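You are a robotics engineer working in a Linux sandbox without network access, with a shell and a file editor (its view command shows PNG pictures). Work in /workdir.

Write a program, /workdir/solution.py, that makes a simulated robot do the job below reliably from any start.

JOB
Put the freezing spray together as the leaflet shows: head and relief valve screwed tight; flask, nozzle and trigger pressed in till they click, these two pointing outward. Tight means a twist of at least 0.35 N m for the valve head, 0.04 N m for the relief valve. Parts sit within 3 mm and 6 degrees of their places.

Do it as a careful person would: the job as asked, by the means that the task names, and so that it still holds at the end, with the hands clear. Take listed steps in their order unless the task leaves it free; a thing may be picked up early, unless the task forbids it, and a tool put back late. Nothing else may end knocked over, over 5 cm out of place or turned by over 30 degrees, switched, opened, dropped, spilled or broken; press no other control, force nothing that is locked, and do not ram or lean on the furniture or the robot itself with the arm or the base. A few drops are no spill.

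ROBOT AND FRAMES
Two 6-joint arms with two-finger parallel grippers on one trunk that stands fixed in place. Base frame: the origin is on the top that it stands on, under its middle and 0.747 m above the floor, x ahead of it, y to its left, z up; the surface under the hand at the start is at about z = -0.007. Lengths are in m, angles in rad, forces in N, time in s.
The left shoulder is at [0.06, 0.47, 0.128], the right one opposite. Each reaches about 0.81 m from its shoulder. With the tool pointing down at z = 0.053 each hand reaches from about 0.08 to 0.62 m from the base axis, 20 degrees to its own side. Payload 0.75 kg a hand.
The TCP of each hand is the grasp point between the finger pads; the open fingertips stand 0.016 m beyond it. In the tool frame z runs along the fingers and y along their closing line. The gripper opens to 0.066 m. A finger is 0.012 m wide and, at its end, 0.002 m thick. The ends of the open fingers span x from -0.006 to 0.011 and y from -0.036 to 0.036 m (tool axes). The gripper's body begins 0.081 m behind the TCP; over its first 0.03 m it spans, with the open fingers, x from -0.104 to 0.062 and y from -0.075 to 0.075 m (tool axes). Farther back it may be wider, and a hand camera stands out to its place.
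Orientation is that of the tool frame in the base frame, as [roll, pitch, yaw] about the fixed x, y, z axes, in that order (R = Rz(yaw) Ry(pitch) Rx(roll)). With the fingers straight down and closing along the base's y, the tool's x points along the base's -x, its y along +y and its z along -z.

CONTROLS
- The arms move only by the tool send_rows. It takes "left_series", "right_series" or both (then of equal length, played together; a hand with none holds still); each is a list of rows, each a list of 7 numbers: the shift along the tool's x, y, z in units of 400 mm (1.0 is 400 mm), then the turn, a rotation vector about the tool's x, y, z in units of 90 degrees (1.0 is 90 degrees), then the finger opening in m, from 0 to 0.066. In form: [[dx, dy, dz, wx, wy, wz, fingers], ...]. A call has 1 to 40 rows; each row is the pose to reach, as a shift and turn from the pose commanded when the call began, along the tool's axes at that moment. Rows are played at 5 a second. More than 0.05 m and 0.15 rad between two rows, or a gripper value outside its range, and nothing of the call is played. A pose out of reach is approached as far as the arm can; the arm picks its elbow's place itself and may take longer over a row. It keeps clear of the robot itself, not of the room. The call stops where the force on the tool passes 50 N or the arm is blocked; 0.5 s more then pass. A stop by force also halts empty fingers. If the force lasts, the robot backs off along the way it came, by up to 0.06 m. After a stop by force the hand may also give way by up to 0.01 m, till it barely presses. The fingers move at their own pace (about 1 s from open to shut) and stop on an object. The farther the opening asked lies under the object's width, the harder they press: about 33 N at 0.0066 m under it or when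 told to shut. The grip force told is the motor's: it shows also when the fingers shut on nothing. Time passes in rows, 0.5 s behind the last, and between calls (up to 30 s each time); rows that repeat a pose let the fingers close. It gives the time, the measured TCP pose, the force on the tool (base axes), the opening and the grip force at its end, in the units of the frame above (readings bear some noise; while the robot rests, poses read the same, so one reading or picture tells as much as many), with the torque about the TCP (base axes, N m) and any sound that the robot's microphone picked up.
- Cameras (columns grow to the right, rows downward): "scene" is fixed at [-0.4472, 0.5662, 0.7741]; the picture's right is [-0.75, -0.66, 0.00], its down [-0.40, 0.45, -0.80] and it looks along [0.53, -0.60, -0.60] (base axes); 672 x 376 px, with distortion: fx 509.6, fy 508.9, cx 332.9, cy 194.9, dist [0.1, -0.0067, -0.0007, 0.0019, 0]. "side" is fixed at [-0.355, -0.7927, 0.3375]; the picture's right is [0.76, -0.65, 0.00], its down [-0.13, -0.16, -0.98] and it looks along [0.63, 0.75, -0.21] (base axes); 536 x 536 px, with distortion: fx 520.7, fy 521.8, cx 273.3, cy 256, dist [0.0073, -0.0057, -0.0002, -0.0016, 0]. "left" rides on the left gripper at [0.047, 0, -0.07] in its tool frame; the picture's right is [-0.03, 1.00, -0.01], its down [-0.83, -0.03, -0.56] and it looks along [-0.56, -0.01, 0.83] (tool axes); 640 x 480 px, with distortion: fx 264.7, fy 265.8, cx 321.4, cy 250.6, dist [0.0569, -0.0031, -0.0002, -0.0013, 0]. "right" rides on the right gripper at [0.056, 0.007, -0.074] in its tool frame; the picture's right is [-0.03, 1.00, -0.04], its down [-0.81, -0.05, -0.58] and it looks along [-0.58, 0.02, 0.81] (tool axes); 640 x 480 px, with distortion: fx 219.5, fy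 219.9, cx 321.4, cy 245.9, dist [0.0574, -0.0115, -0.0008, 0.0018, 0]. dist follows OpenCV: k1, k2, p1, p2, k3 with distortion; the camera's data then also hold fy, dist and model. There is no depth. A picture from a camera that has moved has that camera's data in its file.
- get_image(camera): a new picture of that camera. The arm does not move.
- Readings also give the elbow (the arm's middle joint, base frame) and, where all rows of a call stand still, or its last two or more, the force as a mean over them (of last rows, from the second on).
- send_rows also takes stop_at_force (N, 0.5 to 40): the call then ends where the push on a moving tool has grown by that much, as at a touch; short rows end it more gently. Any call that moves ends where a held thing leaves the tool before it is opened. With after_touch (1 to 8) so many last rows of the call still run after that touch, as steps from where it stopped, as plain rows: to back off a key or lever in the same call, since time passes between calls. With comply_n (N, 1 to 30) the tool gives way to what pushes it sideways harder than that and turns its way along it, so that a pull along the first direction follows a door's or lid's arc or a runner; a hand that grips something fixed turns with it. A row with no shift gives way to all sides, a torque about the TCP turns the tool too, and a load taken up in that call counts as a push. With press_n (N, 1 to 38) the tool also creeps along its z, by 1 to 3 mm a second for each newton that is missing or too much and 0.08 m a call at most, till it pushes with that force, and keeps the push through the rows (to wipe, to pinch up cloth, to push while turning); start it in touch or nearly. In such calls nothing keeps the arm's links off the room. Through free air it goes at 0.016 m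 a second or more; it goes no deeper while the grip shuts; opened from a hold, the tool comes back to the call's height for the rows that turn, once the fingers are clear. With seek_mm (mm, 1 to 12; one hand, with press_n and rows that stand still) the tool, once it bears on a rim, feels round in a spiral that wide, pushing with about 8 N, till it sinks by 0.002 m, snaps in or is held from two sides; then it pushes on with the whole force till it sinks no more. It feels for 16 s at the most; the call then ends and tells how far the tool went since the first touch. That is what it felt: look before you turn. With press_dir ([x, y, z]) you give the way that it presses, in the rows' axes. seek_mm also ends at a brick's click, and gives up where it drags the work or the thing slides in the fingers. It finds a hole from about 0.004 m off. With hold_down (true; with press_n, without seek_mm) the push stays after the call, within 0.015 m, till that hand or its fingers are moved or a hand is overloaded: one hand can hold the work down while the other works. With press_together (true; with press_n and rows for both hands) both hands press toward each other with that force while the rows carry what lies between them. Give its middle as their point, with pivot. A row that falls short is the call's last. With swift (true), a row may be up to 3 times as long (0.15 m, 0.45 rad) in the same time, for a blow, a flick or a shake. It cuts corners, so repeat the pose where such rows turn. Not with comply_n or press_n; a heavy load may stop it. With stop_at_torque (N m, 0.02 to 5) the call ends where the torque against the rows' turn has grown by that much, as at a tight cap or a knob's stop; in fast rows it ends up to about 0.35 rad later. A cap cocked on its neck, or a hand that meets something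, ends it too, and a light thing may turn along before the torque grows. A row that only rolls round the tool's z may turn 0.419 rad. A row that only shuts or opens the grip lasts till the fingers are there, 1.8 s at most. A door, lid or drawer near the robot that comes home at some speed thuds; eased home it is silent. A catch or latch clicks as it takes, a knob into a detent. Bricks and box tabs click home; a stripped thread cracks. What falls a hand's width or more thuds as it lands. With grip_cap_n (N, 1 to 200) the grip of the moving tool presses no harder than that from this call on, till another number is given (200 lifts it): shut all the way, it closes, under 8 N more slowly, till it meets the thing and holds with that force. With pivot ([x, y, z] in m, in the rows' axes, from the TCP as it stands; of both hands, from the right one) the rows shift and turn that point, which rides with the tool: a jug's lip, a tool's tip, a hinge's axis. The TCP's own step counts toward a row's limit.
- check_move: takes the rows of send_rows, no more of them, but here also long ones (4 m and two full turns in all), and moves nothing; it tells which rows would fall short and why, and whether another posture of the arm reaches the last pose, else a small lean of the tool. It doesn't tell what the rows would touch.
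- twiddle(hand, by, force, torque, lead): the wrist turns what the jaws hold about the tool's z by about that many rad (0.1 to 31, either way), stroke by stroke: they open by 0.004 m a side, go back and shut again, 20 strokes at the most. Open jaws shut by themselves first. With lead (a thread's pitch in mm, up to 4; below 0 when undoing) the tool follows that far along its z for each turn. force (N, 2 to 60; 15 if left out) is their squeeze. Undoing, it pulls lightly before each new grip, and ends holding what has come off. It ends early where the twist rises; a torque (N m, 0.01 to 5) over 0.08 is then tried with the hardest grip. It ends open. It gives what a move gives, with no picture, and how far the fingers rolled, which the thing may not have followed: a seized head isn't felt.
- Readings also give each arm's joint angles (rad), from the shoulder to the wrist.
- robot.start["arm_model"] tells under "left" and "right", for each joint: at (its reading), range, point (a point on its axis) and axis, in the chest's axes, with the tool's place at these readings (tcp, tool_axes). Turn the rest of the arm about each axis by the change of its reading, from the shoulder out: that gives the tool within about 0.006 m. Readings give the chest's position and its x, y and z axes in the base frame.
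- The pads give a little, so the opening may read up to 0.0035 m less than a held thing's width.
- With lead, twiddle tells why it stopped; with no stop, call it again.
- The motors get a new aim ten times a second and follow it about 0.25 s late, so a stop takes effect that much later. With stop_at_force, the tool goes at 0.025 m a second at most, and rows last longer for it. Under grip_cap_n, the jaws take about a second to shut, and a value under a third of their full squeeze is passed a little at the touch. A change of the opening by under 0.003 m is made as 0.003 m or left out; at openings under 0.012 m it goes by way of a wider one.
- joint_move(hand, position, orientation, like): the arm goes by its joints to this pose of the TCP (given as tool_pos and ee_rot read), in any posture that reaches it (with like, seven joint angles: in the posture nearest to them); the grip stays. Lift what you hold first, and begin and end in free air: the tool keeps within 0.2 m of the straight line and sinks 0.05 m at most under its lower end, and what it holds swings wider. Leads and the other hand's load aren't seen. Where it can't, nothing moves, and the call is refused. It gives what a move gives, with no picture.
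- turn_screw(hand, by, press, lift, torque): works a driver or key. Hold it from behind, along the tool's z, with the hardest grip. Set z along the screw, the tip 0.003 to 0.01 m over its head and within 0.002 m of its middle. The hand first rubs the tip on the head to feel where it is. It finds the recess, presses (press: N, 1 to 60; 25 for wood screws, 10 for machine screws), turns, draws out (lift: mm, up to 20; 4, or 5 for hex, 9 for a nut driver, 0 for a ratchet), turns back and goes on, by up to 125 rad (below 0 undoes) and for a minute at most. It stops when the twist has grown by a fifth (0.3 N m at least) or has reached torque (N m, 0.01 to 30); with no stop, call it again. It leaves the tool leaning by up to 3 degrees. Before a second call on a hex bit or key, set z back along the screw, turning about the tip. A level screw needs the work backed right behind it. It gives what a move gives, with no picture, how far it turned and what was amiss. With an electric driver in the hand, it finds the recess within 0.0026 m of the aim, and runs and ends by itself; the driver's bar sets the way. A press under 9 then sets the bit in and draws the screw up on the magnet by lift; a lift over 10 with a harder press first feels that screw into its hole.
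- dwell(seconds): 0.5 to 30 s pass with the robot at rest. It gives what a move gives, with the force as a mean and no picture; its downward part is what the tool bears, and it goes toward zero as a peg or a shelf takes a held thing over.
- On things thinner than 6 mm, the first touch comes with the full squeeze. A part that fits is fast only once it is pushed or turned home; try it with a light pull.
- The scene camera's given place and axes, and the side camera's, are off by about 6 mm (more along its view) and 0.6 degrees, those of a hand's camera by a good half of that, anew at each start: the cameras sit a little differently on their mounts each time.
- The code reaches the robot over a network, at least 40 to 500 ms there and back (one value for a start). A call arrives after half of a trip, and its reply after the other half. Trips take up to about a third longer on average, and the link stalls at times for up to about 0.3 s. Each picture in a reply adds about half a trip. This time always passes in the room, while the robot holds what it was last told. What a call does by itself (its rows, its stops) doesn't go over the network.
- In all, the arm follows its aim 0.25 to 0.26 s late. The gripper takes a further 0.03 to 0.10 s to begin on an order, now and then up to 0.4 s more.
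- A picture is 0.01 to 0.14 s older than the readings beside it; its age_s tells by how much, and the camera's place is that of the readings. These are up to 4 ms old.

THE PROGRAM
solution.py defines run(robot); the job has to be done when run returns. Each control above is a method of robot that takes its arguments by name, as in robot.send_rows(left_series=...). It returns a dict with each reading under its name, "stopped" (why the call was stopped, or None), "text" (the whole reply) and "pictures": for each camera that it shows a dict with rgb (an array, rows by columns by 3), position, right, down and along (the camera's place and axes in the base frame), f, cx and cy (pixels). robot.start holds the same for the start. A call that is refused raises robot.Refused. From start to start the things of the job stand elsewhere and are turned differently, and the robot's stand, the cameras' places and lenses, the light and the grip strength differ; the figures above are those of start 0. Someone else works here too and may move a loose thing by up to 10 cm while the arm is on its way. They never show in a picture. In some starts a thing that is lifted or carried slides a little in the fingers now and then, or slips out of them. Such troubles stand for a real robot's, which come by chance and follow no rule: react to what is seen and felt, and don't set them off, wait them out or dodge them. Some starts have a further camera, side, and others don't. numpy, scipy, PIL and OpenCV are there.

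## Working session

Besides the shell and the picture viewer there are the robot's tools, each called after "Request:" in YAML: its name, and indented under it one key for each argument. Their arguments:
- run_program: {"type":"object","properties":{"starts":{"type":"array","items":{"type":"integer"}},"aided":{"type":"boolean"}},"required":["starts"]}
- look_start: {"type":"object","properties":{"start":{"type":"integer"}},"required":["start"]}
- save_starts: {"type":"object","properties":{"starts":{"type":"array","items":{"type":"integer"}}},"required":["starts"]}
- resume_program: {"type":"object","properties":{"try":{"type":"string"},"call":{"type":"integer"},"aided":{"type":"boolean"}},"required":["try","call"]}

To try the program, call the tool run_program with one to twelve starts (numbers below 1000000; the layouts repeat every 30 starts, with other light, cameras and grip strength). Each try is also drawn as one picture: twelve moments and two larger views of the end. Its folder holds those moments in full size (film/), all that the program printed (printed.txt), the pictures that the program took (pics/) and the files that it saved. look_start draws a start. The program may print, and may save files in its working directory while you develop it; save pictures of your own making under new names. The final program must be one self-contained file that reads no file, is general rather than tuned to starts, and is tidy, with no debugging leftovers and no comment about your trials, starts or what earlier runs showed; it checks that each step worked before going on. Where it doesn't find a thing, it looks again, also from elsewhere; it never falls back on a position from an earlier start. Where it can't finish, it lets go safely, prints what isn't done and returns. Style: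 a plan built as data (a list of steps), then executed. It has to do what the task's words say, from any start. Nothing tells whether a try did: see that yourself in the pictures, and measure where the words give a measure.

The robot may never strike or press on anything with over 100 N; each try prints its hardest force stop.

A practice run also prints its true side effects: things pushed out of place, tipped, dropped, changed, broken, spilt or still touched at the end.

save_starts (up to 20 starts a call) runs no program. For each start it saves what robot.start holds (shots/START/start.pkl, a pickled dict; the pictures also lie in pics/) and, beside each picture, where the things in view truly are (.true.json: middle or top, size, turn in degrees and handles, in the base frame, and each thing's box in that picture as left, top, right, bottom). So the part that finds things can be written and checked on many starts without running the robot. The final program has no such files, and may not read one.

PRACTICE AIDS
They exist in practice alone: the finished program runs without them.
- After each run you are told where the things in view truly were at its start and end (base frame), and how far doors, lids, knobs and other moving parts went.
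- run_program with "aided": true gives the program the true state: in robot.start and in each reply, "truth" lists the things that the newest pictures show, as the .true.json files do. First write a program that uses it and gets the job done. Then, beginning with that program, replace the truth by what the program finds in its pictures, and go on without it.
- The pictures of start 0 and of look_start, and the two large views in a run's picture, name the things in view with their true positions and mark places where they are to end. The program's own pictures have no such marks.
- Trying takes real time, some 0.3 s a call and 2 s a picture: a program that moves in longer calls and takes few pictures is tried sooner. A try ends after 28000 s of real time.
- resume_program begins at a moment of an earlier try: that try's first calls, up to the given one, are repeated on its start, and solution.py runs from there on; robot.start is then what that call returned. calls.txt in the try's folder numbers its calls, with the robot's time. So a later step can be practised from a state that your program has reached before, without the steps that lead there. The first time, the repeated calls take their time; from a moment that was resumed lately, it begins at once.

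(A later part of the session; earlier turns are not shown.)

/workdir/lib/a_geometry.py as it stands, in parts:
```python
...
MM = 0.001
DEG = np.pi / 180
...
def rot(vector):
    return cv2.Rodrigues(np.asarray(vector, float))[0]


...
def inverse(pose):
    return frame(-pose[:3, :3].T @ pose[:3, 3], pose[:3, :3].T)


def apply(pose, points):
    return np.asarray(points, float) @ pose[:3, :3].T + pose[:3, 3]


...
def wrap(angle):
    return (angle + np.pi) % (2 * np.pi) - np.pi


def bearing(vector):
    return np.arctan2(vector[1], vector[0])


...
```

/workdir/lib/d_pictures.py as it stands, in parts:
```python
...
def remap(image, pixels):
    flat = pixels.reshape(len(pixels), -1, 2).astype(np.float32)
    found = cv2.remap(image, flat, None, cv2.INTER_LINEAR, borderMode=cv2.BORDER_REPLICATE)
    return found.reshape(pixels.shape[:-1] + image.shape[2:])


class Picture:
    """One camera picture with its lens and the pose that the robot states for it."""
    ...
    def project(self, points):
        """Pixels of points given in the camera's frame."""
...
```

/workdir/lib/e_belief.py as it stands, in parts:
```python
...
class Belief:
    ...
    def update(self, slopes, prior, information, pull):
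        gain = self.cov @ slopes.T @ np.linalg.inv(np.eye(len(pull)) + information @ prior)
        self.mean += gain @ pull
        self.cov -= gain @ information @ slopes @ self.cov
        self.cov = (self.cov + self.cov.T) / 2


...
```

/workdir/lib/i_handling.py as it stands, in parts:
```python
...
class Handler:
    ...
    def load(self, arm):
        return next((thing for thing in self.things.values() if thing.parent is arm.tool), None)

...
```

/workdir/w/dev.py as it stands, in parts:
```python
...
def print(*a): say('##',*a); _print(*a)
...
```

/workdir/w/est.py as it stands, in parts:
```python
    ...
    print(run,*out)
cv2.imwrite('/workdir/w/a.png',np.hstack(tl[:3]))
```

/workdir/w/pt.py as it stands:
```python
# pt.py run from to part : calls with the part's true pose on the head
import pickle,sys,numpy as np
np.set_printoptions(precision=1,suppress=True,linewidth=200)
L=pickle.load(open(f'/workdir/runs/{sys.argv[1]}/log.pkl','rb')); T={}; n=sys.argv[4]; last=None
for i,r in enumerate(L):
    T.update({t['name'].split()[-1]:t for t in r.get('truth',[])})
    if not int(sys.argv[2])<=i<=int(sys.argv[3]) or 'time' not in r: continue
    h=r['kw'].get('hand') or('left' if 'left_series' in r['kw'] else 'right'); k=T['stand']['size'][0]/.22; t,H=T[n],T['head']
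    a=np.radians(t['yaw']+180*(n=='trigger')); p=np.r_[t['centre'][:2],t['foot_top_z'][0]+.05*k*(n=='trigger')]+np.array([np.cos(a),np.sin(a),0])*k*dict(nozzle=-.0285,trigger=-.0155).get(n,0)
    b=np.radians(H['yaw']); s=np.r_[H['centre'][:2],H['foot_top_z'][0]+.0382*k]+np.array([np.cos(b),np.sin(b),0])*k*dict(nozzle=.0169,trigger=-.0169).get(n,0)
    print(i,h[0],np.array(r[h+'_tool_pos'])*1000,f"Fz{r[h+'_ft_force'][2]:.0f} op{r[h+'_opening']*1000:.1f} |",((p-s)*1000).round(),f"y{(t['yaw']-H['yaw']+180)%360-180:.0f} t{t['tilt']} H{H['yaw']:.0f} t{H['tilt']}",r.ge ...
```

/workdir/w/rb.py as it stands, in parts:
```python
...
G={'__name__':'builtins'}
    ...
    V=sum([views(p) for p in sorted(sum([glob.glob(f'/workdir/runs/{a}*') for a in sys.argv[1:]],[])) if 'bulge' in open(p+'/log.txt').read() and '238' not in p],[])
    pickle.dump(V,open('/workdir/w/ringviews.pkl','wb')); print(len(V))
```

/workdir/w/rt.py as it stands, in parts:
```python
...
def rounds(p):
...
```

```bash
cd /workdir && export OMP_NUM_THREADS=1 OPENBLAS_NUM_THREADS=1; cat > w/tq.py <<'E'
import sys,pickle,re,numpy as np
run,a,b=sys.argv[1],int(sys.argv[2]),int(sys.argv[3]); L=pickle.load(open(f'/workdir/runs/{run}/log.pkl','rb')); T={}
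for i,x in enumerate(L[:b]):
    T.update({k['name']:k for k in x.get('truth',[])})
    if i>=a and 'time' in x:
        h='left' if x['left_tool_pos'][2]<x['right_tool_pos'][2] else 'right'; w='right' if h=='left' else 'left'
        print(i,'H' if h+'_series' in x['kw'] else 'w','y',*[f"{T[n]['yaw']:.0f}" for n in('valve head','spray flask','insulating sleeve','spray foot')],'z',*[f"{T[n]['centre'][2]*1000:.0f}" for n in('spray flask','insulating sleeve','spray foot')],'t',T['spray flask']['tilt'],f"T{x[w+'_wrist_torque'][2]*100:.0f}",'Fw',*[f'{v:.0f}' for v in x[w+'_ft_force']],'Fh',*[f'{v:.0f}' for v in x[h+'_ft_force']],f"op{x[h+'_opening']*1000:.1f}",x.get('heard') or '')
E
python w/tq.py 092_start239 404 420; python w/tq.py 092_start239 440 450;  python w/tq.py 092_start239 463 478; grep -n "heard" runs/092_start239/log.txt | cut -c1-150
```

```text
404 w y 113 -105 -122 -162 z 63 54 5 t 0 T9 Fw 1 -4 1 Fh -0 -0 6 op51.2 
405 w y 84 -110 -122 -167 z 63 54 5 t 0 T20 Fw 0 -6 0 Fh -0 -1 6 op51.2 
406 w y 54 -121 -122 -177 z 63 54 5 t 0 T23 Fw -0 -6 -1 Fh -1 -4 3 op51.2 
407 w y 55 -121 -122 -177 z 63 55 6 t 0 T-6 Fw -0 1 -2 Fh -0 1 7 op51.2 
409 w y 55 -121 -122 -177 z 64 56 6 t 0 T-4 Fw 0 10 2 Fh -1 -0 7 op51.2 
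410 w y 55 -121 -122 -177 z 63 55 5 t 0 T-4 Fw -0 6 0 Fh -0 -1 6 op51.2 
411 H y 55 -121 -122 -178 z 62 52 4 t 0 T2 Fw 0 3 -2 Fh -1 -0 10 op51.2 
412 w y 55 -121 -122 -178 z 61 50 3 t 0 T-2 Fw 2 9 16 Fh 0 -2 9 op51.2 
413 w y 54 -121 -122 -178 z 61 50 3 t 0 T27 Fw -2 -8 6 Fh 0 -3 8 op51.2 
414 w y 52 -121 -122 -178 z 61 50 3 t 0 T23 Fw 2 9 16 Fh 1 -2 8 op51.2 
415 w y 50 -121 -122 -178 z 61 49 3 t 0 T25 Fw 2 10 16 Fh 0 -2 8 op51.2 
416 w y 48 -121 -122 -178 z 61 49 3 t 0 T28 Fw 1 -4 6 Fh 0 -2 9 op51.2 
417 w y 47 -122 -122 -179 z 60 49 3 t 0 T49 Fw 1 1 11 Fh -1 -2 7 op51.2 
418 w y 46 -123 -122 -180 z 60 49 2 t 0 T65 Fw 2 9 15 Fh -0 -2 8 op51.2 
419 H y 45 -124 -122 179 z 61 50 3 t 0 T54 Fw -1 -9 4 Fh -1 2 12 op51.2 
440 w y 45 -124 -122 179 z 64 56 6 t 0 T-1 Fw -1 -5 -0 Fh -2 6 12 op51.2 
441 w y 45 -124 -122 179 z 61 51 4 t 0 T-1 Fw 1 1 -1 Fh -1 1 8 op51.2 
442 H y 45 -124 -123 179 z 61 49 2 t 0 T0 Fw 1 1 1 Fh -1 4 14 op51.2 pop
443 w y 45 -124 -123 179 z 61 48 2 t 0 T-2 Fw 2 11 21 Fh -1 3 12 op51.2 
444 w y 83 -123 -123 179 z 61 48 2 t 0 T-16 Fw 2 10 20 Fh -1 3 11 op51.2 
445 w y 55 -127 -123 179 z 61 48 2 t 0 T31 Fw 3 11 20 Fh -0 4 10 op51.2 
446 w y 52 -129 -123 179 z 61 48 2 t 0 T23 Fw -1 -10 9 Fh -2 2 9 op51.2 
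447 w y 50 -130 -123 179 z 61 48 2 t 0 T25 Fw -0 -10 9 Fh -2 1 10 op51.2 
448 w y 48 -131 -123 179 z 61 48 2 t 0 T26 Fw -2 -9 10 Fh -1 3 10 op51.2 
449 w y 46 -132 -123 179 z 61 48 2 t 0 T20 Fw -1 -8 10 Fh -1 2 11 op51.2 
463 w y 19 -150 -123 178 z 61 49 2 t 0 T32 Fw -1 -6 12 Fh -1 1 11 op50.8 
464 w y 17 -152 -123 178 z 61 48 2 t 0 T33 Fw 1 4 14 Fh -2 1 12 op50.8 
465 w y 14 -155 -123 178 z 61 48 2 t 0 T24 Fw 1 3 14 Fh -2 1 9 op50.8 
466 H y 14 -155 -123 178 z 61 49 3 t 0 T18 Fw 0 4 17 Fh -1 6 12 op50.8 
467 w y 14 -155 -123 178 z 64 54 5 t 0 T-5 Fw -1 -0 -5 Fh -4 8 13 op51.2 
468 w y 15 -155 -123 178 z 62 50 3 t 0 T1 Fw 0 -2 -10 Fh -1 4 7 op50.8 
469 w y 15 -155 -123 178 z 62 50 3 t 0 T0 Fw 1 9 -2 Fh -1 3 8 op50.8 
471 w y 15 -155 -123 178 z 62 50 3 t 0 T6 Fw 2 4 8 Fh -1 3 9 op50.8 
473 w y 15 -155 -123 178 z 62 49 3 t 0 T-3 Fw 0 6 8 Fh -2 3 9 op50.8 
475 w y 15 -155 -123 178 z 62 49 3 t 0 T-1 Fw -1 0 4 Fh -1 3 8 op50.8 
476 w y 15 -155 -123 178 z 62 49 3 t 0 T3 Fw -1 -6 1 Fh -1 3 7 op50.8 
477 w y -14 176 -123 178 z 62 49 3 t 1 T9 Fw -2 -9 0 Fh -2 2 6 op50.8 
118:  97 t157.1  {left: 3} [134.4 -17.8 127.5] F [0.1, 0.5, 24.4] T [-0.26, 0.21, -0.06] op32.9 g32.9 heard: snap
676:  442 t620.4  {left: 3} [156.7  -8.9  71. ] F [-1.0, 3.7, 13.6] T [-0.46, -0.08, -0.11] op51.2 g32.4 heard: pop
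1937:  1118 t1532.6  {right: 2, grip_cap_n: 200} [143.9 -13.4 136. ] F [-0.5, -5.0, 8.7] T [0.09, 0.1, 0.22] op49.3 g32.3 heard: snap
2036:  1186 t1628.0  {right: 8, grip_cap_n: 24} [145.3 -14.8 180.4] F [0.2, -0.2, 3.4] T [-0.11, -0.03, 0.04] op16.1 g19.0 heard: pop
2543:  1471 t2013.8  {right: 3} [152.4 -12.1 194.7] F [0.4, 16.4, 32.8] T [-0.29, 0.14, 0.0] op12.7 g33.2 heard: snap
```

```bash
cd /workdir && export OMP_NUM_THREADS=1 OPENBLAS_NUM_THREADS=1; f=runs/092_start239/log.txt; sed -n 2343,2560p $f | grep -v "^    fit [0-9]*. \(foot\|flask\|sleeve\|ring\|tube\|valve\|stand\|nozzle\)" | grep -v "^  1[0-9]* t.*{right: 2}" | cut -c1-130 | sed 's/  */ /g' | head -64; python w/pt.py 092_start239 1345 1400 trigger | cut -c1-120 | awk 'NR%3==0'
```

```text
== 15 mount trigger call 1337 real 7641 k 0.985
 1338 t1867.3 {right: 29} [ 168.7 -244.9 142.1] F [4.6, 14.3, 3.6] T [-0.32, 0.16, -0.01] op66.0 g0.2
 fit 1339r trigger sup0.92 seen1.00 len202 m0.7 [ 0.4 -0.1 0.4 0.1 -0.1 0.3]
 1340 t1869.4 {right: 4} [ 170.3 -245.1 101.5] F [-0.4, 3.2, 7.6] T [-0.31, 0.2, -0.06] op29.1 g0.0
 fit 1341r trigger sup0.90 seen1.00 len264 m1.1 [-0.2 -0.3 0.8 -0. 0. 0.2]
 1350 t1879.4 {right: 5} [ 170.6 -244.5 73.7] F [0.5, 0.7, 7.9] T [-0.23, 0.13, 0.02] op29.1 g0.0
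 fit 1351r trigger sup0.89 seen1.00 len331 m1.0 [ 0. -0.9 0.5 0. 0. 0.1]
 1352 t1880.9 {right: 3} [ 169.7 -246.2 71.5] F [4.9, 11.7, 2.0] T [-0.31, 0.16, 0.0] op29.1 g0.1
 1361 t1890.3 {right: 4} [ 171.8 -244.5 71.5] F [-1.9, -1.0, 5.7] T [-0.47, 0.24, -0.02] op12.7 g32.9
 fit 1362r trigger sup0.76 seen0.91 len310 m4.1 [ 3.2 0.7 0.5 0.4 0.7 -3.7]
 fit 1362r trigger sup0.77 seen0.91 len308 m4.1 [ 3.2 0.7 0.6 0.8 0.7 -3.8]
 fit 1362r trigger sup0.77 seen0.91 len308 m4.1 [ 3.2 0.7 0.6 0.8 0.7 -3.8]
 1363 t1892.9 {right: 6} [ 174.7 -244.4 92.9] F [-2.2, 0.4, -11.7] T [0.28, -0.26, 0.05] op12.7 g33.4
 fit 1364r trigger sup0.90 seen0.91 len307 m1.7 [ 0.2 0.1 0.5 1.2 -0.1 -0.5]
 fit 1364r trigger sup0.92 seen0.91 len303 m1.6 [ 0.3 0.1 0.6 1.3 -0.1 -0.7]
 fit 1364r trigger sup0.92 seen0.91 len303 m1.6 [ 0.3 0.1 0.6 1.3 -0.1 -0.7]
in hand trigger swing 5 [ 4.1 1.2 -2.2] [ 1. -0.8] op -0.9
 1365 t1897.8 {right: 20} [189.6 -67.4 194.1] F [-5.1, -18.4, -8.1] T [0.29, -0.15, 0.02] op12.7 g32.9
 fit 1366r trigger sup0.78 seen0.91 len305 m0.5 [ 0. 0.1 0.2 0. 0.1 -0.1]
 fit 1366r trigger sup0.78 seen0.91 len308 m0.6 [-0. 0.1 0.4 0. 0. -0.2]
 fit 1366r trigger sup0.79 seen0.91 len307 m0.5 [ 0.1 0.2 0.6 0.1 0.2 -0.4]
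 fit 1366r trigger sup0.79 seen0.91 len307 m0.5 [ 0.1 0.2 0.6 0.1 0.2 -0.4]
 fit 1366r head sup0.95 seen0.55 len267 m2.2 [ 0.2 1. -0.2 -0.6 -0.3 0.5]
 1367 t1901.9 {right: 11} [155.8 -13.6 213.5] F [-3.5, -23.0, -11.0] T [0.35, 0.03, 0.02] op12.7 g33.6
 fit 1368r trigger sup0.83 seen0.92 len308 m1.1 [ 0.3 0.2 0.4 -0. 0.3 -0.3]
 fit 1368r head sup0.87 seen0.45 len185 m1.5 [ 0.5 0.1 -0.2 0.1 0.2 0. ]
 1369 t1904.1 {right: 4} [156.1 -11.7 189.6] F [-0.8, 4.3, 7.2] T [-0.34, -0.05, -0.08] op12.7 g33.1
 fit 1372r trigger sup0.81 seen0.92 len309 m1.3 [ 0.4 0.2 0.6 -0. 0.4 -0.3]
 fit 1372r head sup0.90 seen0.42 len196 m0.9 [ 0. -0.1 -0.3 0.3 -0. 0.1]
 1373 t1908.0 {right: 3} [155.6 -10.9 184.4] F [4.6, 17.4, 16.6] T [-0.37, 0.19, -0.02] op12.7 g33.1
sink left 17.5 False
 fit 1386r trigger sup0.82 seen0.92 len309 m1.5 [ 0.3 0.2 0.6 0. 0.4 -0.5]
 fit 1386r head sup0.84 seen0.44 len202 m1.0 [-0.3 0.1 -0.9 0.1 -0.1 0.7]
sink left 17.8 False
 fit 1400r trigger sup0.78 seen0.93 len310 m1.4 [ 0.3 0.1 0.5 0. 0.4 -0.5]
 fit 1400r head sup0.87 seen0.43 len201 m1.0 [-0.1 0.3 -0.7 0.1 -0.1 0. ]
sink left 18.0 False
 fit 1412r trigger sup0.79 seen0.92 len308 m1.5 [ 0.2 0.1 0.4 -0. 0.5 -0.5]
 fit 1412r trigger sup0.82 seen0.94 len309 m1.6 [ 0.4 0.3 0.7 -0.1 1. -0.8]
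 fit 1412r trigger sup0.82 seen0.94 len309 m1.6 [ 0.4 0.3 0.7 -0.1 1. -0.8]
 fit 1412r head sup0.89 seen0.43 len200 m1.2 [-0.4 0.4 -0.8 -0.1 -0.2 0. ]
sink left 18.6 False
 fit 1425r trigger sup0.83 seen0.94 len309 m0.8 [ 0.1 0.1 0.2 0.1 0.2 -0.2]
 fit 1425r head sup0.88 seen0.42 len190 m1.1 [-0. -0.3 -0.8 0.3 -0.1 0. ]
sink left 18.9 False
 fit 1439r trigger sup0.79 seen0.94 len309 m1.1 [ 0.2 0.1 0.2 0.1 0. -0.3]
 fit 1439r head sup0.79 seen0.43 len202 m0.8 [ 0.1 -0.3 -0.4 0.1 0. -0. ]
sink left 18.7 False
 fit 1453r trigger sup0.81 seen0.94 len308 m1.2 [ 0.1 0. 0.1 0.1 0.3 -0.4]
 fit 1453r head sup0.87 seen0.42 len191 m0.6 [-0.2 -0. -0.6 0.1 -0.1 0. ]
true trigger[ 0.4 -4.5 15.6]y5t4
## Setback (press the trigger on, pointing outward): the trigger caught on its way in
== None recover call 1453 real 7946 k 0.985
 1454 t1989.7 {left: 3} [158.3 -11.3 73.1] F [0.3, -0.1, 4.3] T [-0.28, -0.11, 0.02] op50.5 g31.0
 1455 t1991.1 {right: 4} [153.4 -13. 202.1] F [-3.1, -16.3, -9.8] T [0.35, -0.17, -0.03] op12.7 g32.8
 1456 t1992.9 {right: 6} [153.6 -12.4 205.2] F [-0.8, -8.4, -5.6] T [0.01, 0.0, 0.01] op12.7 g32.4
== 15 mount trigger call 1456 real 7956 k 0.985
 1457 t1996.5 {right: 15} [188.3 -65.7 189.5] F [5.2, 20.8, 5.5] T [-0.36, 0.0, -0.02] op12.7 g33.6
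 fit 1458r trigger sup0.79 seen0.93 len306 m1.3 [-0.3 -0.1 -0.4 0.1 0.1 -0.2]
 fit 1458r head sup0.90 seen0.53 len271 m2.1 [-0.2 0.4 0.5 -0.2 -0.3 -5.5]
 1459 t2001.6 {right: 18} [151.6 -13.6 207.5] F [-3.4, -23.3, -10.2] T [0.37, 0.03, 0.08] op12.7 g33.0
 fit 1460r trigger sup0.80 seen0.93 len306 m1.2 [ 0. -0. -0. 0.1 0.2 -0.4]
 fit 1460r head sup0.90 seen0.45 len192 m1.4 [ 0.3 -0. -0.5 -0.1 0.2 -0.1]
 1461 t2003.8 {right: 4} [152.7 -11.2 197.3] F [0.3, 9.3, 21.9] T [-0.31, 0.07, 0.05] op12.7 g33.1
1347 r [ 170.3 -245.8   96.1] Fz-2 op29.1 | [   7. -242.  -96.] y-96 t0 H-170 t0 
1350 r [ 170.6 -244.5   73.7] Fz8 op29.1 | [   7. -242.  -96.] y-96 t0 H-170 t0 
1354 r [ 169.7 -246.2   71.5] Fz-3 op29.1 | [   7. -242.  -96.] y-96 t0 H-170 t0 
1357 r [ 169.5 -246.2   71.5] Fz-4 op29.1 | [   7. -242.  -96.] y-96 t0 H-170 t0 
1360 r [ 170.8 -246.7   71.3] Fz-3 op29.1 | [   7. -242.  -96.] y-96 t0 H-170 t0 
1365 r [189.6 -67.4 194.1] Fz-8 op12.7 | [ 34. -55.  26.] y-3 t3 H-170 t0 
1370 r [155.8 -13.1 187.3] Fz-6 op12.7 | [ 0. -0. 19.] y-2 t3 H-170 t0 
1374 r [155.3 -11.7 184.4] Fz3 op12.7 | [-1.  3. 16.] y-2 t4 H-170 t0 
1377 r [155.2 -12.2 184.5] Fz10 op12.7 | [-1.  2. 16.] y-2 t3 H-170 t0 
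1380 r [155.1 -12.4 184.5] Fz1 op12.7 | [-1.  2. 16.] y-2 t3 H-170 t0 
1383 r [155.3 -10.9 184.3] Fz12 op12.7 | [-1.  3. 16.] y-2 t3 H-170 t0 
1387 r [154.3 -12.8 186.5] Fz-2 op12.7 | [-2.  2. 18.] y-1 t3 H-170 t0 
1390 r [154.7 -12.6 186.5] Fz8 op12.7 | [-1.  2. 18.] y0 t3 H-171 t0 
1393 r [154.7 -12.6 186.5] Fz8 op12.7 | [-1.  2. 18.] y0 t3 H-171 t0 
1396 r [155.7 -11.4 184.4] Fz17 op12.7 | [ 0.  2. 16.] y-1 t4 H-170 t0 
1399 r [155.5 -11.4 186.6] Fz-2 op12.7 | [ 0.  3. 18.] y-1 t4 H-170 t0 
```

```bash
cd /workdir && f=runs/092_start229/log.txt; n=$(grep -n "missed the valve" $f | cut -d: -f1); sed -n "$((n-14)),${n}p" $f | cut -c1-140 | sed 's/  */ /g'; f=runs/092_start238/log.txt; n=$(grep -n "missed the head" $f | cut -d: -f1); tail -n +$n $f | grep "fit.* head" | cut -d' ' -f8-9 | head -30 | tr '\n' ' '; echo; for r in 213 214 216 219 229 234 239; do awk '/^== /{s=$3" "$4} s~/screw|seat|face|snug/ && /fit.* (head|valve)/{k=$3; v=substr($4,4); w=substr($5,5); if(s~/valve/ || k=="head"){ if(!(k in m)||v<m[k]){m[k]=v; z[k]=w" "s}}} END{for(k in m) printf "%s min %s seen %s; ",k,m[k],z[k]; print ""}' runs/092_start$r/log.txt; done
```

```text
 507 t737.3 {right: 3, grip_cap_n: 24} [123.9 1.4 171.6] F [1.3, -8.8, -0.1] T [-0.21, 0.25, 0.07] op15.2 g20.9
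turn valve 30: 7 hold 8 valve[0. 0. 0.8]y-48t0 <foot [0.127, -0.013, 0.001] y-104.0 t0 z[-0.012, 0.013]>
 508 t739.0 {right: 3, grip_cap_n: 24} [124.6 2.6 172.1] F [0.1, 0.3, 1.0] T [0.05, -0.15, 0.08] op16.0 g20.7
turn valve 30: 8 hold 9 valve[0. 0. 0.8]y-58t0 <foot [0.128, -0.013, 0.001] y-107.0 t0 z[-0.012, 0.014]>
 509 t741.5 {right: 8, grip_cap_n: 200} [124.1 2.2 171. ] F [-0.6, 1.7, 2.9] T [-0.09, 0.0, -0.11] op31.9 g0.0
 fit 510r foot sup0.77 seen0.32 len233 m0.8 [ 1.1 0.3 0.4 0.1 -0.2 0. ]
 fit 510r sleeve sup0.81 seen0.42 len237 m0.8 [ 0.2 0.1 -0.9 0.2 -0. -0. ]
 fit 510r head sup0.89 seen0.75 len416 m1.6 [ 0.4 0.4 0.1 -0.2 0.2 -5.3]
 fit 510r valve sup0.87 seen1.00 len102 m0.2 [-0. 0. 0. -0.1 0. 0. ]
 511 t743.4 {right: 2} [124.5 2.1 170.9] F [-1.0, -3.8, -2.7] T [0.35, -0.14, -0.03] op31.9 g0.2
 512 t746.4 {right: 5, grip_cap_n: 24} [120.7 1.7 170.8] F [-2.7, -3.1, 0.3] T [0.03, 0.05, 0.13] op14.8 g19.2
turn valve 30: 13 hold 10 valve[0. 0. 0.8]y-58t0 <foot [0.129, -0.012, 0.001] y-107.0 t0 z[-0.012, 0.013]>
 513 t747.6 {right: 3, grip_cap_n: 24} [120.1 4.1 171.2] F [-2.4, -5.2, -2.0] T [0.24, 0.17, 0.15] op11.0 g18.9
true valve[0. 0. 0.8]y-57t1
## Setback (screw the relief valve on tight): the fingers missed the valve
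sup0.15 seen1.00 sup0.14 seen1.00 sup0.20 seen0.99 sup0.21 seen1.00 sup0.25 seen0.88 sup0.20 seen1.00 sup0.21 seen0.95 sup0.17 seen0.99 sup0.22 seen0.97 sup0.26 seen0.83 sup0.24 seen0.73 sup0.27 seen0.65 sup0.27 seen0.64 sup0.27 seen0.68 sup0.29 seen0.64 sup0.29 seen0.64 sup0.29 seen0.64 sup0.29 seen0.69 sup0.28 seen0.67 sup0.30 seen0.65 sup0.25 seen0.67 sup0.46 seen0.84 sup0.22 seen0.87 sup0.25 seen0.79 sup0.46 seen0.85 sup0.25 seen0.91 sup0.25 seen0.87 sup0.20 seen0.88 sup0.21 seen0.92 sup0.24 seen0.80 
valve min 0.75 seen 1.00 screw valve; head min 0.71 seen 0.76 screw valve; 
valve min 0.72 seen 1.00 screw valve; head min 0.73 seen 0.73 screw valve; 
valve min 0.61 seen 1.00 screw valve; head min 0.72 seen 0.63 screw valve; 
valve min 0.68 seen 1.00 screw valve; head min 0.78 seen 1.00 seat_ring call; 
valve min 0.75 seen 1.00 screw valve; head min 0.83 seen 1.00 screw head; 
head min 0.76 seen 1.00 screw head; 
valve min 0.84 seen 1.00 screw valve; head min 0.71 seen 0.70 screw valve; 
```

```bash
cd /workdir && export OMP_NUM_THREADS=1 OPENBLAS_NUM_THREADS=1; cat > w/rs.py <<'E'
import sys; sys.path.insert(0,'/workdir/w')
from rb import *; globals().update({k:v for k,v in G.items() if not k.startswith('__')})
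import rt
V=pickle.load(open('/workdir/w/ringviews.pkl','rb')); RAD=np.arange(19,34,.25); ANG=np.arange(-76,77,2)
R={}
for v in V:
    f=v['fit']; P=Picture(dict(v['pic'],rgb=cv2.imread(v['pic']['file'])[...,::-1]),f['cast']); _,H,k=f['bodies'][0]; k=k*MM if k>.1 else k
    az=bearing(f['camera'][:3,3]-H[:3,3]); v['az']=az; v['k']=k
    band=np.array([[rot((az+a*DEG)*Z)@[r,0,-3]*k+H[:3,3] for r in RAD] for a in ANG]); v['strip']=remap(P.rgb,P.project(apply(inverse(f['camera']),band)))
    v['cam']=(f['camera'][:3,3]-H[:3,3])/k; del v['fit']
    p=os.path.dirname(os.path.dirname(v['pic']['file']))
    if p not in R: R[p]=rt.rounds(p)
    r=R[p][v['rnd']-1]; v['true']=np.mean([x[2] for x in r if x[0]==2][-4:]+[x[2] for x in r if x[0]==99][:2])
pickle.dump(V,open('/workdir/w/ringstrips.pkl','wb'))
S=sorted([v for v in V if abs(wrap(v['az']-v['dir']*DEG))<35*DEG and (v['run']!='234' or v['rnd']<3)],key=lambda v:v['true']); print(len(S)); S=[S[int(i)] for i in np.linspace(0,len(S)*.85,40)]
T=[]
for v in S:
    im=cv2.resize((255*(v['strip'].transpose(1,0,2)[...,::-1].clip(0,255)/255)**.7).astype(np.uint8),(256,90)); cv2.putText(im,f"{v['run']} {v['true']:.1f} b{v['bulge']}",(2,14),0,.45,(0,255,255),1); T.append(im)
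cv2.imwrite('/workdir/w/a.png',np.vstack([np.hstack(T[i:i+5]) for i in range(0,40,5)]))
E
python w/rs.py
```

```text
46
```

View /workdir/w/a.png

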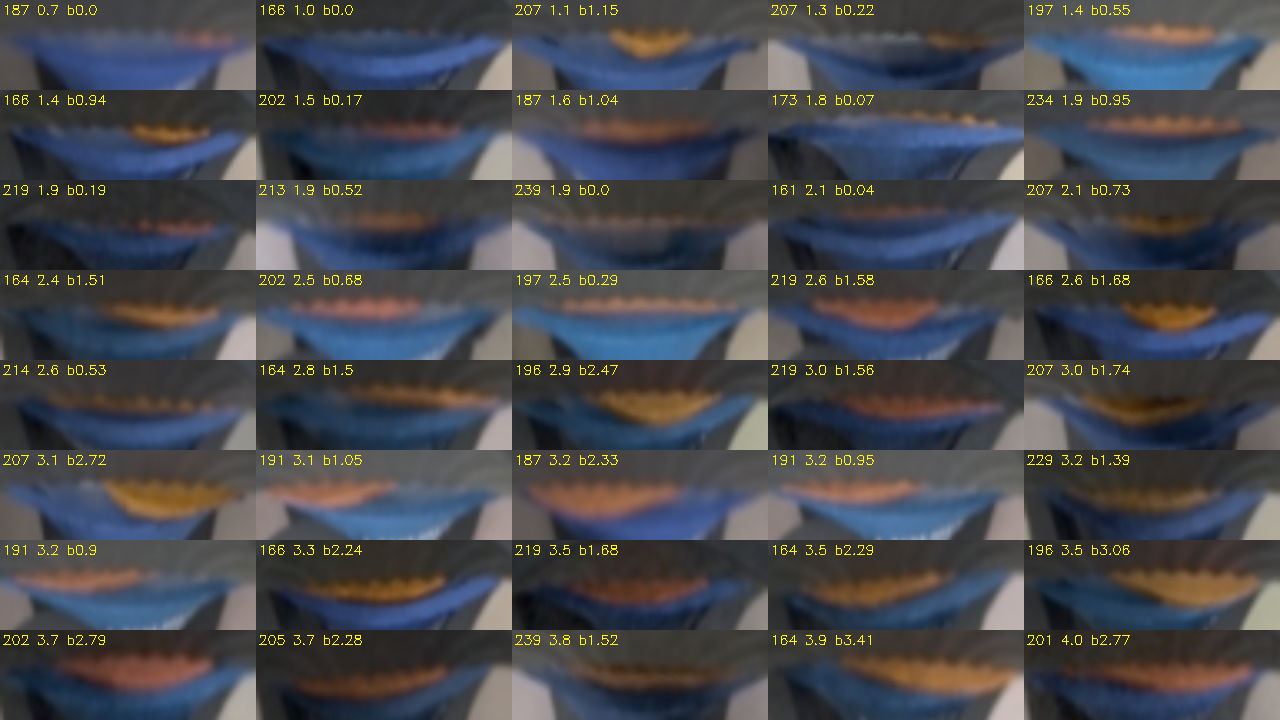

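```bash
cd /workdir && wc -l lib/*.py && cat w/dev.py && cat w/build.sh
```

```text
   104 lib/a_geometry.py
   157 lib/b_solids.py
    82 lib/c_shapes.py
   142 lib/d_pictures.py
   178 lib/e_belief.py
   112 lib/f_fitting.py
   261 lib/g_world.py
   182 lib/h_arm.py
   617 lib/i_handling.py
   432 lib/j_job.py
  2267 total


# ======== development wrapper (not part of the final program)
import os,pickle,time,traceback
cv2.setNumThreads(1)
np.set_printoptions(precision=1,suppress=True,linewidth=220)
NAMES=dict(foot='spray foot',flask='spray flask',sleeve='insulating sleeve',ring='seal ring',tube='dip tube',head='valve head',valve='relief valve',nozzle='spray nozzle',trigger='spray trigger',stand='spray parts stand')
TRUTH={}; LOG=[]; TILES=[]; FITS=[]; _out=open('log.txt','w')
def say(*a): _out.write(' '.join(str(x) for x in a)+'\n'); _out.flush()
_print=print
def print(*a): say('##',*a); _print(*a)
def tpose(n):
    T=TRUTH; k=T['spray flask']['size'][2]/.127 if 'spray parts stand' not in T else T['spray parts stand']['size'][0]/.22
    t=T[NAMES[n]]; R=rot(Z*(t.get('yaw',0)+(180 if n=='trigger' else 0))*DEG)
    z=t['foot_top_z'][0] if 'foot_top_z' in t else t['top_z']-.0045*k
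    return frame(np.r_[t['centre'][:2],z+(.05*k if n=='trigger' else 0)]+R@X*k*dict(nozzle=-.0285,trigger=-.0155).get(n,0),R)
def tile(fit,label='',S=200):
    o=fit.outline()
    if o is None: return None
    lo,hi=o.pixels.min(0),o.pixels.max(0); c=(lo+hi)/2; s=S*.7/max((hi-lo).max(),30)
    im=cv2.warpAffine(fit.picture.rgb[...,::-1].clip(0,255).astype(np.uint8),np.array([[s,0,S/2-s*c[0]],[0,s,S/2-s*c[1]]]),(S,S),flags=cv2.INTER_CUBIC); im=(255*(im/255)**.8).astype(np.uint8)
    for u in o.pixels: cv2.circle(im,tuple(int(v) for v in ((u-c)*s+S/2)*8),6,(255,255,0),-1,cv2.LINE_AA,3)
    im=im[::-1,::-1].copy()
    for col,t in(((0,0,0),3),((0,255,255),1)): cv2.putText(im,f'{label} {fit.support:.2f} s{fit.seen:.1f} m{fit.surprise:.1f}',(2,12),0,.4,col,t)
    return im
class Short(dict):
    def __repr__(s): return f"<{s['name'].split()[-1]} {s['centre']} y{s.get('yaw')} t{s.get('tilt')} z{s.get('foot_top_z',s.get('top_z'))}>"
class Spy:
    def __init__(s,r): s.r=r; s.start=r.start; s.Refused=r.Refused; s.note(r.start,'start',{})
    def note(s,r,name,kw):
        TRUTH.update({t['name']:Short(t) for t in r.get('truth',[])}); LOG.append(dict(r,call=name,kw=kw,pictures={c:{**p,'rgb':None} for c,p in r.get('pictures',{}).items()}))
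    def __getattr__(s,name):
        def f(**kw):
            r=getattr(s.r,name)(**kw); s.note(r,name,kw)
            if 'time' in r:
                h=kw.get('hand') or('left' if 'left_series' in kw else 'right'); o={a:(len(b) if "series" in a else np.round(b,3).tolist()) for a,b in kw.items() if "hand" not in kw}
                extra=[l for l in r['text'].split('\n') if not l.startswith(('time','left_','right_','chest','left joints','right joints')) and l.strip()]
                say(f"  {CALL0[0]+len(LOG)-1} t{r['time']} {name.replace('send_rows','')}{h[0] if 'hand' in kw else ''}",str(o).replace('_series','').replace("'",''),np.array(r[h+'_tool_pos'])*1000,'F',r[h+'_ft_force'],'T',r[h+'_wrist_torque'],f"op{r[h+'_opening']*1000:.1f} g{r[h+'_gripper_force']}",*extra)
            return r
        return f
_fit=World.fit; QUIET=[0]
def _logged(self,thing,view):
    f=_fit(self,thing,view)
    if f and not QUIET[0] and f.seen>.2 and f.length>30:
        label=f"{view.n}{view.camera.parent.side[0]} {thing.name}"
        say(f'    fit {label} sup{f.support:.2f} seen{f.seen:.2f} len{f.length:.0f} m{f.surprise:.1f}',f.twist/spread(1,1))
        key=lambda b:next((k for k,s in SHAPES.items() if s.solids[0] is b.shape.solids[0]),None) or ('trunk' if b.shape is TRUNK_SHAPE else next(round(t.opening/MM,1) for t in self.tools.values() if t.body().shape is b.shape))
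        FITS.append(dict(n=view.n,side=view.camera.parent.side,cast=view.camera.cast,camera=f.camera,prior=f.prior,bodies=[(key(b),b.pose,b.scale) for b in(f.body,*f.screens)],support=f.support,held=isinstance(thing.parent,Tool)))
        if f.support<.55 or f.surprise>4:
            t=tile(f,label)
            if t is not None: TILES.append(t)
    return f
World.fit=_logged
def _wrap(cls,name,before=None,after=None):
    g=getattr(cls,name)
    def f(*a,**k):
        if before: before(*a,**k)
        r=g(*a,**k)
        if after: after(r,*a,**k)
        return r
    setattr(cls,name,f)
def _q(v): QUIET[0]=v
_wrap(World,'search',lambda *a:_q(1),lambda r,w,t,V,*a:(_q(0),say('search',t.name,len(V),r,t.pose[:3,3]*1000,f'{bearing(t.pose[:3,0])/DEG:.0f}',TRUTH.get(NAMES[t.name]))))
_wrap(View,'__init__',after=lambda r,v,*a:setattr(v,'n',len(LOG)-1))
_wrap(Handler,'sink',after=lambda r,j,a,g:say('sink left',f'{r*1000:.1f}',j.clicked))
_wrap(Handler,'pick',after=lambda r,j,a,n:say('in hand',n,f'swing {a.swing(a.pose)/DEG:.0f}',(j.world.body(j.things[n],j.things[n].local).world(PARTS[n].tips*Z)-TIPS)*1000,j.things[n].local[:2,2]/DEG,f'op {a.tool.opening*1000-PARTS[n].width*j.world.scale:.1f}'))
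_wrap(Job,'turn',after=lambda r,j,n,a:say('turn',n,f'{a/DEG:.0f}: {r*100:.0f} hold {j.holder.reading("ft_force")[2]:.0f}',rel(n),TRUTH.get('spray foot','')))
_wrap(Handler,'inspect',after=lambda r,j,a,*N:say('seen',*[f"{n}{(j.things[n].local-j.seat(n))[:3,3]*1000}t{np.arccos(min(j.things[n].local[2,2],1))/DEG:.0f} / {rel(n)}" for n in N if n!='foot'],r or ''))
def ringoff():
    if not TRUTH: return ''
    o=np.mean([TRUTH[NAMES[n]]['centre'][:2] for n in('flask','sleeve','foot')],0); c=np.array(TRUTH['seal ring']['corners'])[:,:2]-o; s=np.linalg.lstsq(np.c_[2*c,np.ones(4)],(c**2).sum(1),rcond=None)[0]
    return (2*s[:2]+TRUTH['seal ring']['centre'][:2]-o)/3*1000
def rstate():
    if not TRUTH: return 0,0,0
    t,f,h=TRUTH['seal ring'],TRUTH['spray flask'],TRUTH['valve head']
    o=np.array(h['centre'][:2])*.6+.4*np.array(f['centre'][:2])
    c=(np.array(t['corners'])[:,:2]-o)*1000; s=np.linalg.lstsq(np.c_[2*c,np.ones(4)],(c**2).sum(1),rcond=None)[0]
    e=(s[:2]+2*(t['centre'][:2]-o)*1000)/3
    return round(float(norm(e)),1),round(bearing(e)/DEG),h['yaw']-f['yaw']
def _ringlog(r,j,a,*N):
    t=j.things['ring']
    if 'ring' in N and isinstance(t.parent,Tool) and TRUTH:
        c=np.array(TRUTH['seal ring']['corners']); n=unit(np.cross(c[2]-c[0],c[3]-c[1])); say('ring est',(t.pose-j.things['flask'].pose)[:3,3]*1000,t.pose[:2,2]/DEG,'true',(tpose('flask')[:3,3]-TRUTH['seal ring']['centre'])*-1000-2.2*Z,n[:2]*np.sign(n[2])/DEG)
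_wrap(Handler,'look',after=_ringlog)
_wrap(Handler,'look',after=lambda r,j,a,*N:[say('yaw',f'{twist_between(j.seat(n),j.things[n].local)[5]/DEG:.1f}',rel(n)) for n in N[-1:] if n in('trigger','nozzle') and j.things[n].parent is j.things['head']])
_wrap(Job,'ring_bulge',after=lambda r,j,s:say('bulge',f'{r:.2f}',rstate()))
_wrap(Handler,'stand_up',after=lambda r,j,a,n:say('stood',rel(n)))
def rel(n):
    """true pose of a part on its carrier"""
    try:
        k=TRUTH['spray parts stand']['size'][0]/.22; L=inverse(tpose(PARTS[n].on))@tpose(n)
        return f"{n}{L[:3,3]*1000-np.array(PARTS[n].seat)*k}y{wrap(bearing(L[:3,0])-bearing(PARTS[n].seat))/DEG:.0f}t{TRUTH[NAMES[n]].get('tilt',0)}"
    except KeyError: return ''
def _nodes(j): w=j.world; return [None,w.table,j.spot,*w.things.values(),*w.tools.values(),*[t.parent for t in w.tools.values()],*w.cameras.values()]
def _plain(o): return {k:v for k,v in vars(o).items() if isinstance(v,(int,float,str,np.ndarray,np.generic)) or k in('mounted','strokes','misses')}
CALL0=[0]; START0=[None]
def checkpoint(j,name):
    w=j.world; N=_nodes(j); n=CALL0[0]+len(LOG)-1; A=[None,*j.arms]
    pickle.dump(dict(call=n,belief=(w.belief.mean,w.belief.cov),nodes=[(N.index(x.parent),_plain(x)) for x in N[1:]],arms=[_plain(a) for a in j.arms],job=_plain(j),roles={k:A.index(getattr(j,k)) for k in('holder','worker','steadying')},truth={k:dict(v) for k,v in TRUTH.items()},reply={k:v for k,v in j.reply.items() if k!='pictures'}),open(f'ck_{name}.pkl','wb'))
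    if not os.path.exists('start.pkl'): pickle.dump(START0[0] or j.robot.start,open('start.pkl','wb'))
    return n
def restore(robot,run,step):
    d=pickle.load(open(f'/workdir/runs/{run}/ck_{step}.pkl','rb')); robot.start=START0[0]=pickle.load(open(f'/workdir/runs/{run}/start.pkl','rb')); j=Job(robot); j.reply=d['reply']; w=j.world; N=_nodes(j); CALL0[0]=d['call']
    w.belief.mean,w.belief.cov=d['belief']; vars(j).update(d['job']); TRUTH.update({k:Short(v) for k,v in d['truth'].items()})
    for x,(p,v) in zip(N[1:],d['nodes']): x.parent=N[p]; vars(x).update(v)
    for a,v in zip(j.arms,d['arms']): vars(a).update(v)
    for k,i in d['roles'].items(): setattr(j,k,[None,*j.arms][i])
    return j
def resume(robot,prefix):
    import glob
    J=lambda r:np.r_[r['left_joint angles'],r['right_joint angles']]
    p=min(glob.glob(f'/workdir/runs/{prefix}*/ck_*.pkl'),key=lambda p:norm(J(pickle.load(open(p,'rb'))['reply'])-J(robot.start)))
    say('resumed',p); return restore(robot,p.split('/')[-2],p.split('ck_')[-1][:-4])
_attempt=attempt; T0=time.time()
def attempt(job,action,*a):
    i=next((i for i,s in enumerate(PLAN) if s[1:]==(action,*a)),None)
    if os.path.exists('/workdir/STOP') or os.path.exists('STOP'): raise RuntimeError('stopped by hand')
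    n=checkpoint(job,i) if i is not None and not os.path.exists(f'ck_{i}.pkl') else CALL0[0]+len(LOG)-1
    say(f'== {i} {action.__name__}',*a,f'call {n} real {time.time()-T0:.0f} k {job.world.scale:.3f}')
    r=_attempt(job,action,*a)
    if TRUTH and i is not None and i>1: say('true',*[rel(n) for n in(a or job.mounted[1:]*(i>12))])
    return r
_run=run
def run(robot):
    t0=time.time(); c0=time.process_time()
    try: _run(Spy(robot))
    except Exception: say(traceback.format_exc()); print("CRASH",traceback.format_exc()[-200:])
    finally:
        print(f'{len(LOG)} calls, {time.time()-t0:.0f} s, cpu {time.process_time()-c0:.0f} s'); pickle.dump(LOG,open('log.pkl','wb')); pickle.dump(FITS,open('fits.pkl','wb'))
        for j in range(0,len(TILES),60):
            tl=TILES[j:j+60]
            while len(tl)%10: tl.append(0*tl[0])
            cv2.imwrite(f'fits{j//60}.jpg',np.vstack([np.hstack(tl[i:i+10]) for i in range(0,len(tl),10)]),[1,92])
_wrap(Handler,'put_on_rest',after=lambda r,j,a,n:say('rested',n,j.off_rest(n),TRUTH.get(NAMES[n])))
#!/bin/bash
# build.sh [final | experiment files...]
cd /workdir
if [ "$1" = final ]; then cat lib/*.py > solution.py; else cat lib/*.py "$@" w/dev.py > solution.py; fi
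python3 -m py_compile solution.py && wc -l solution.py
```

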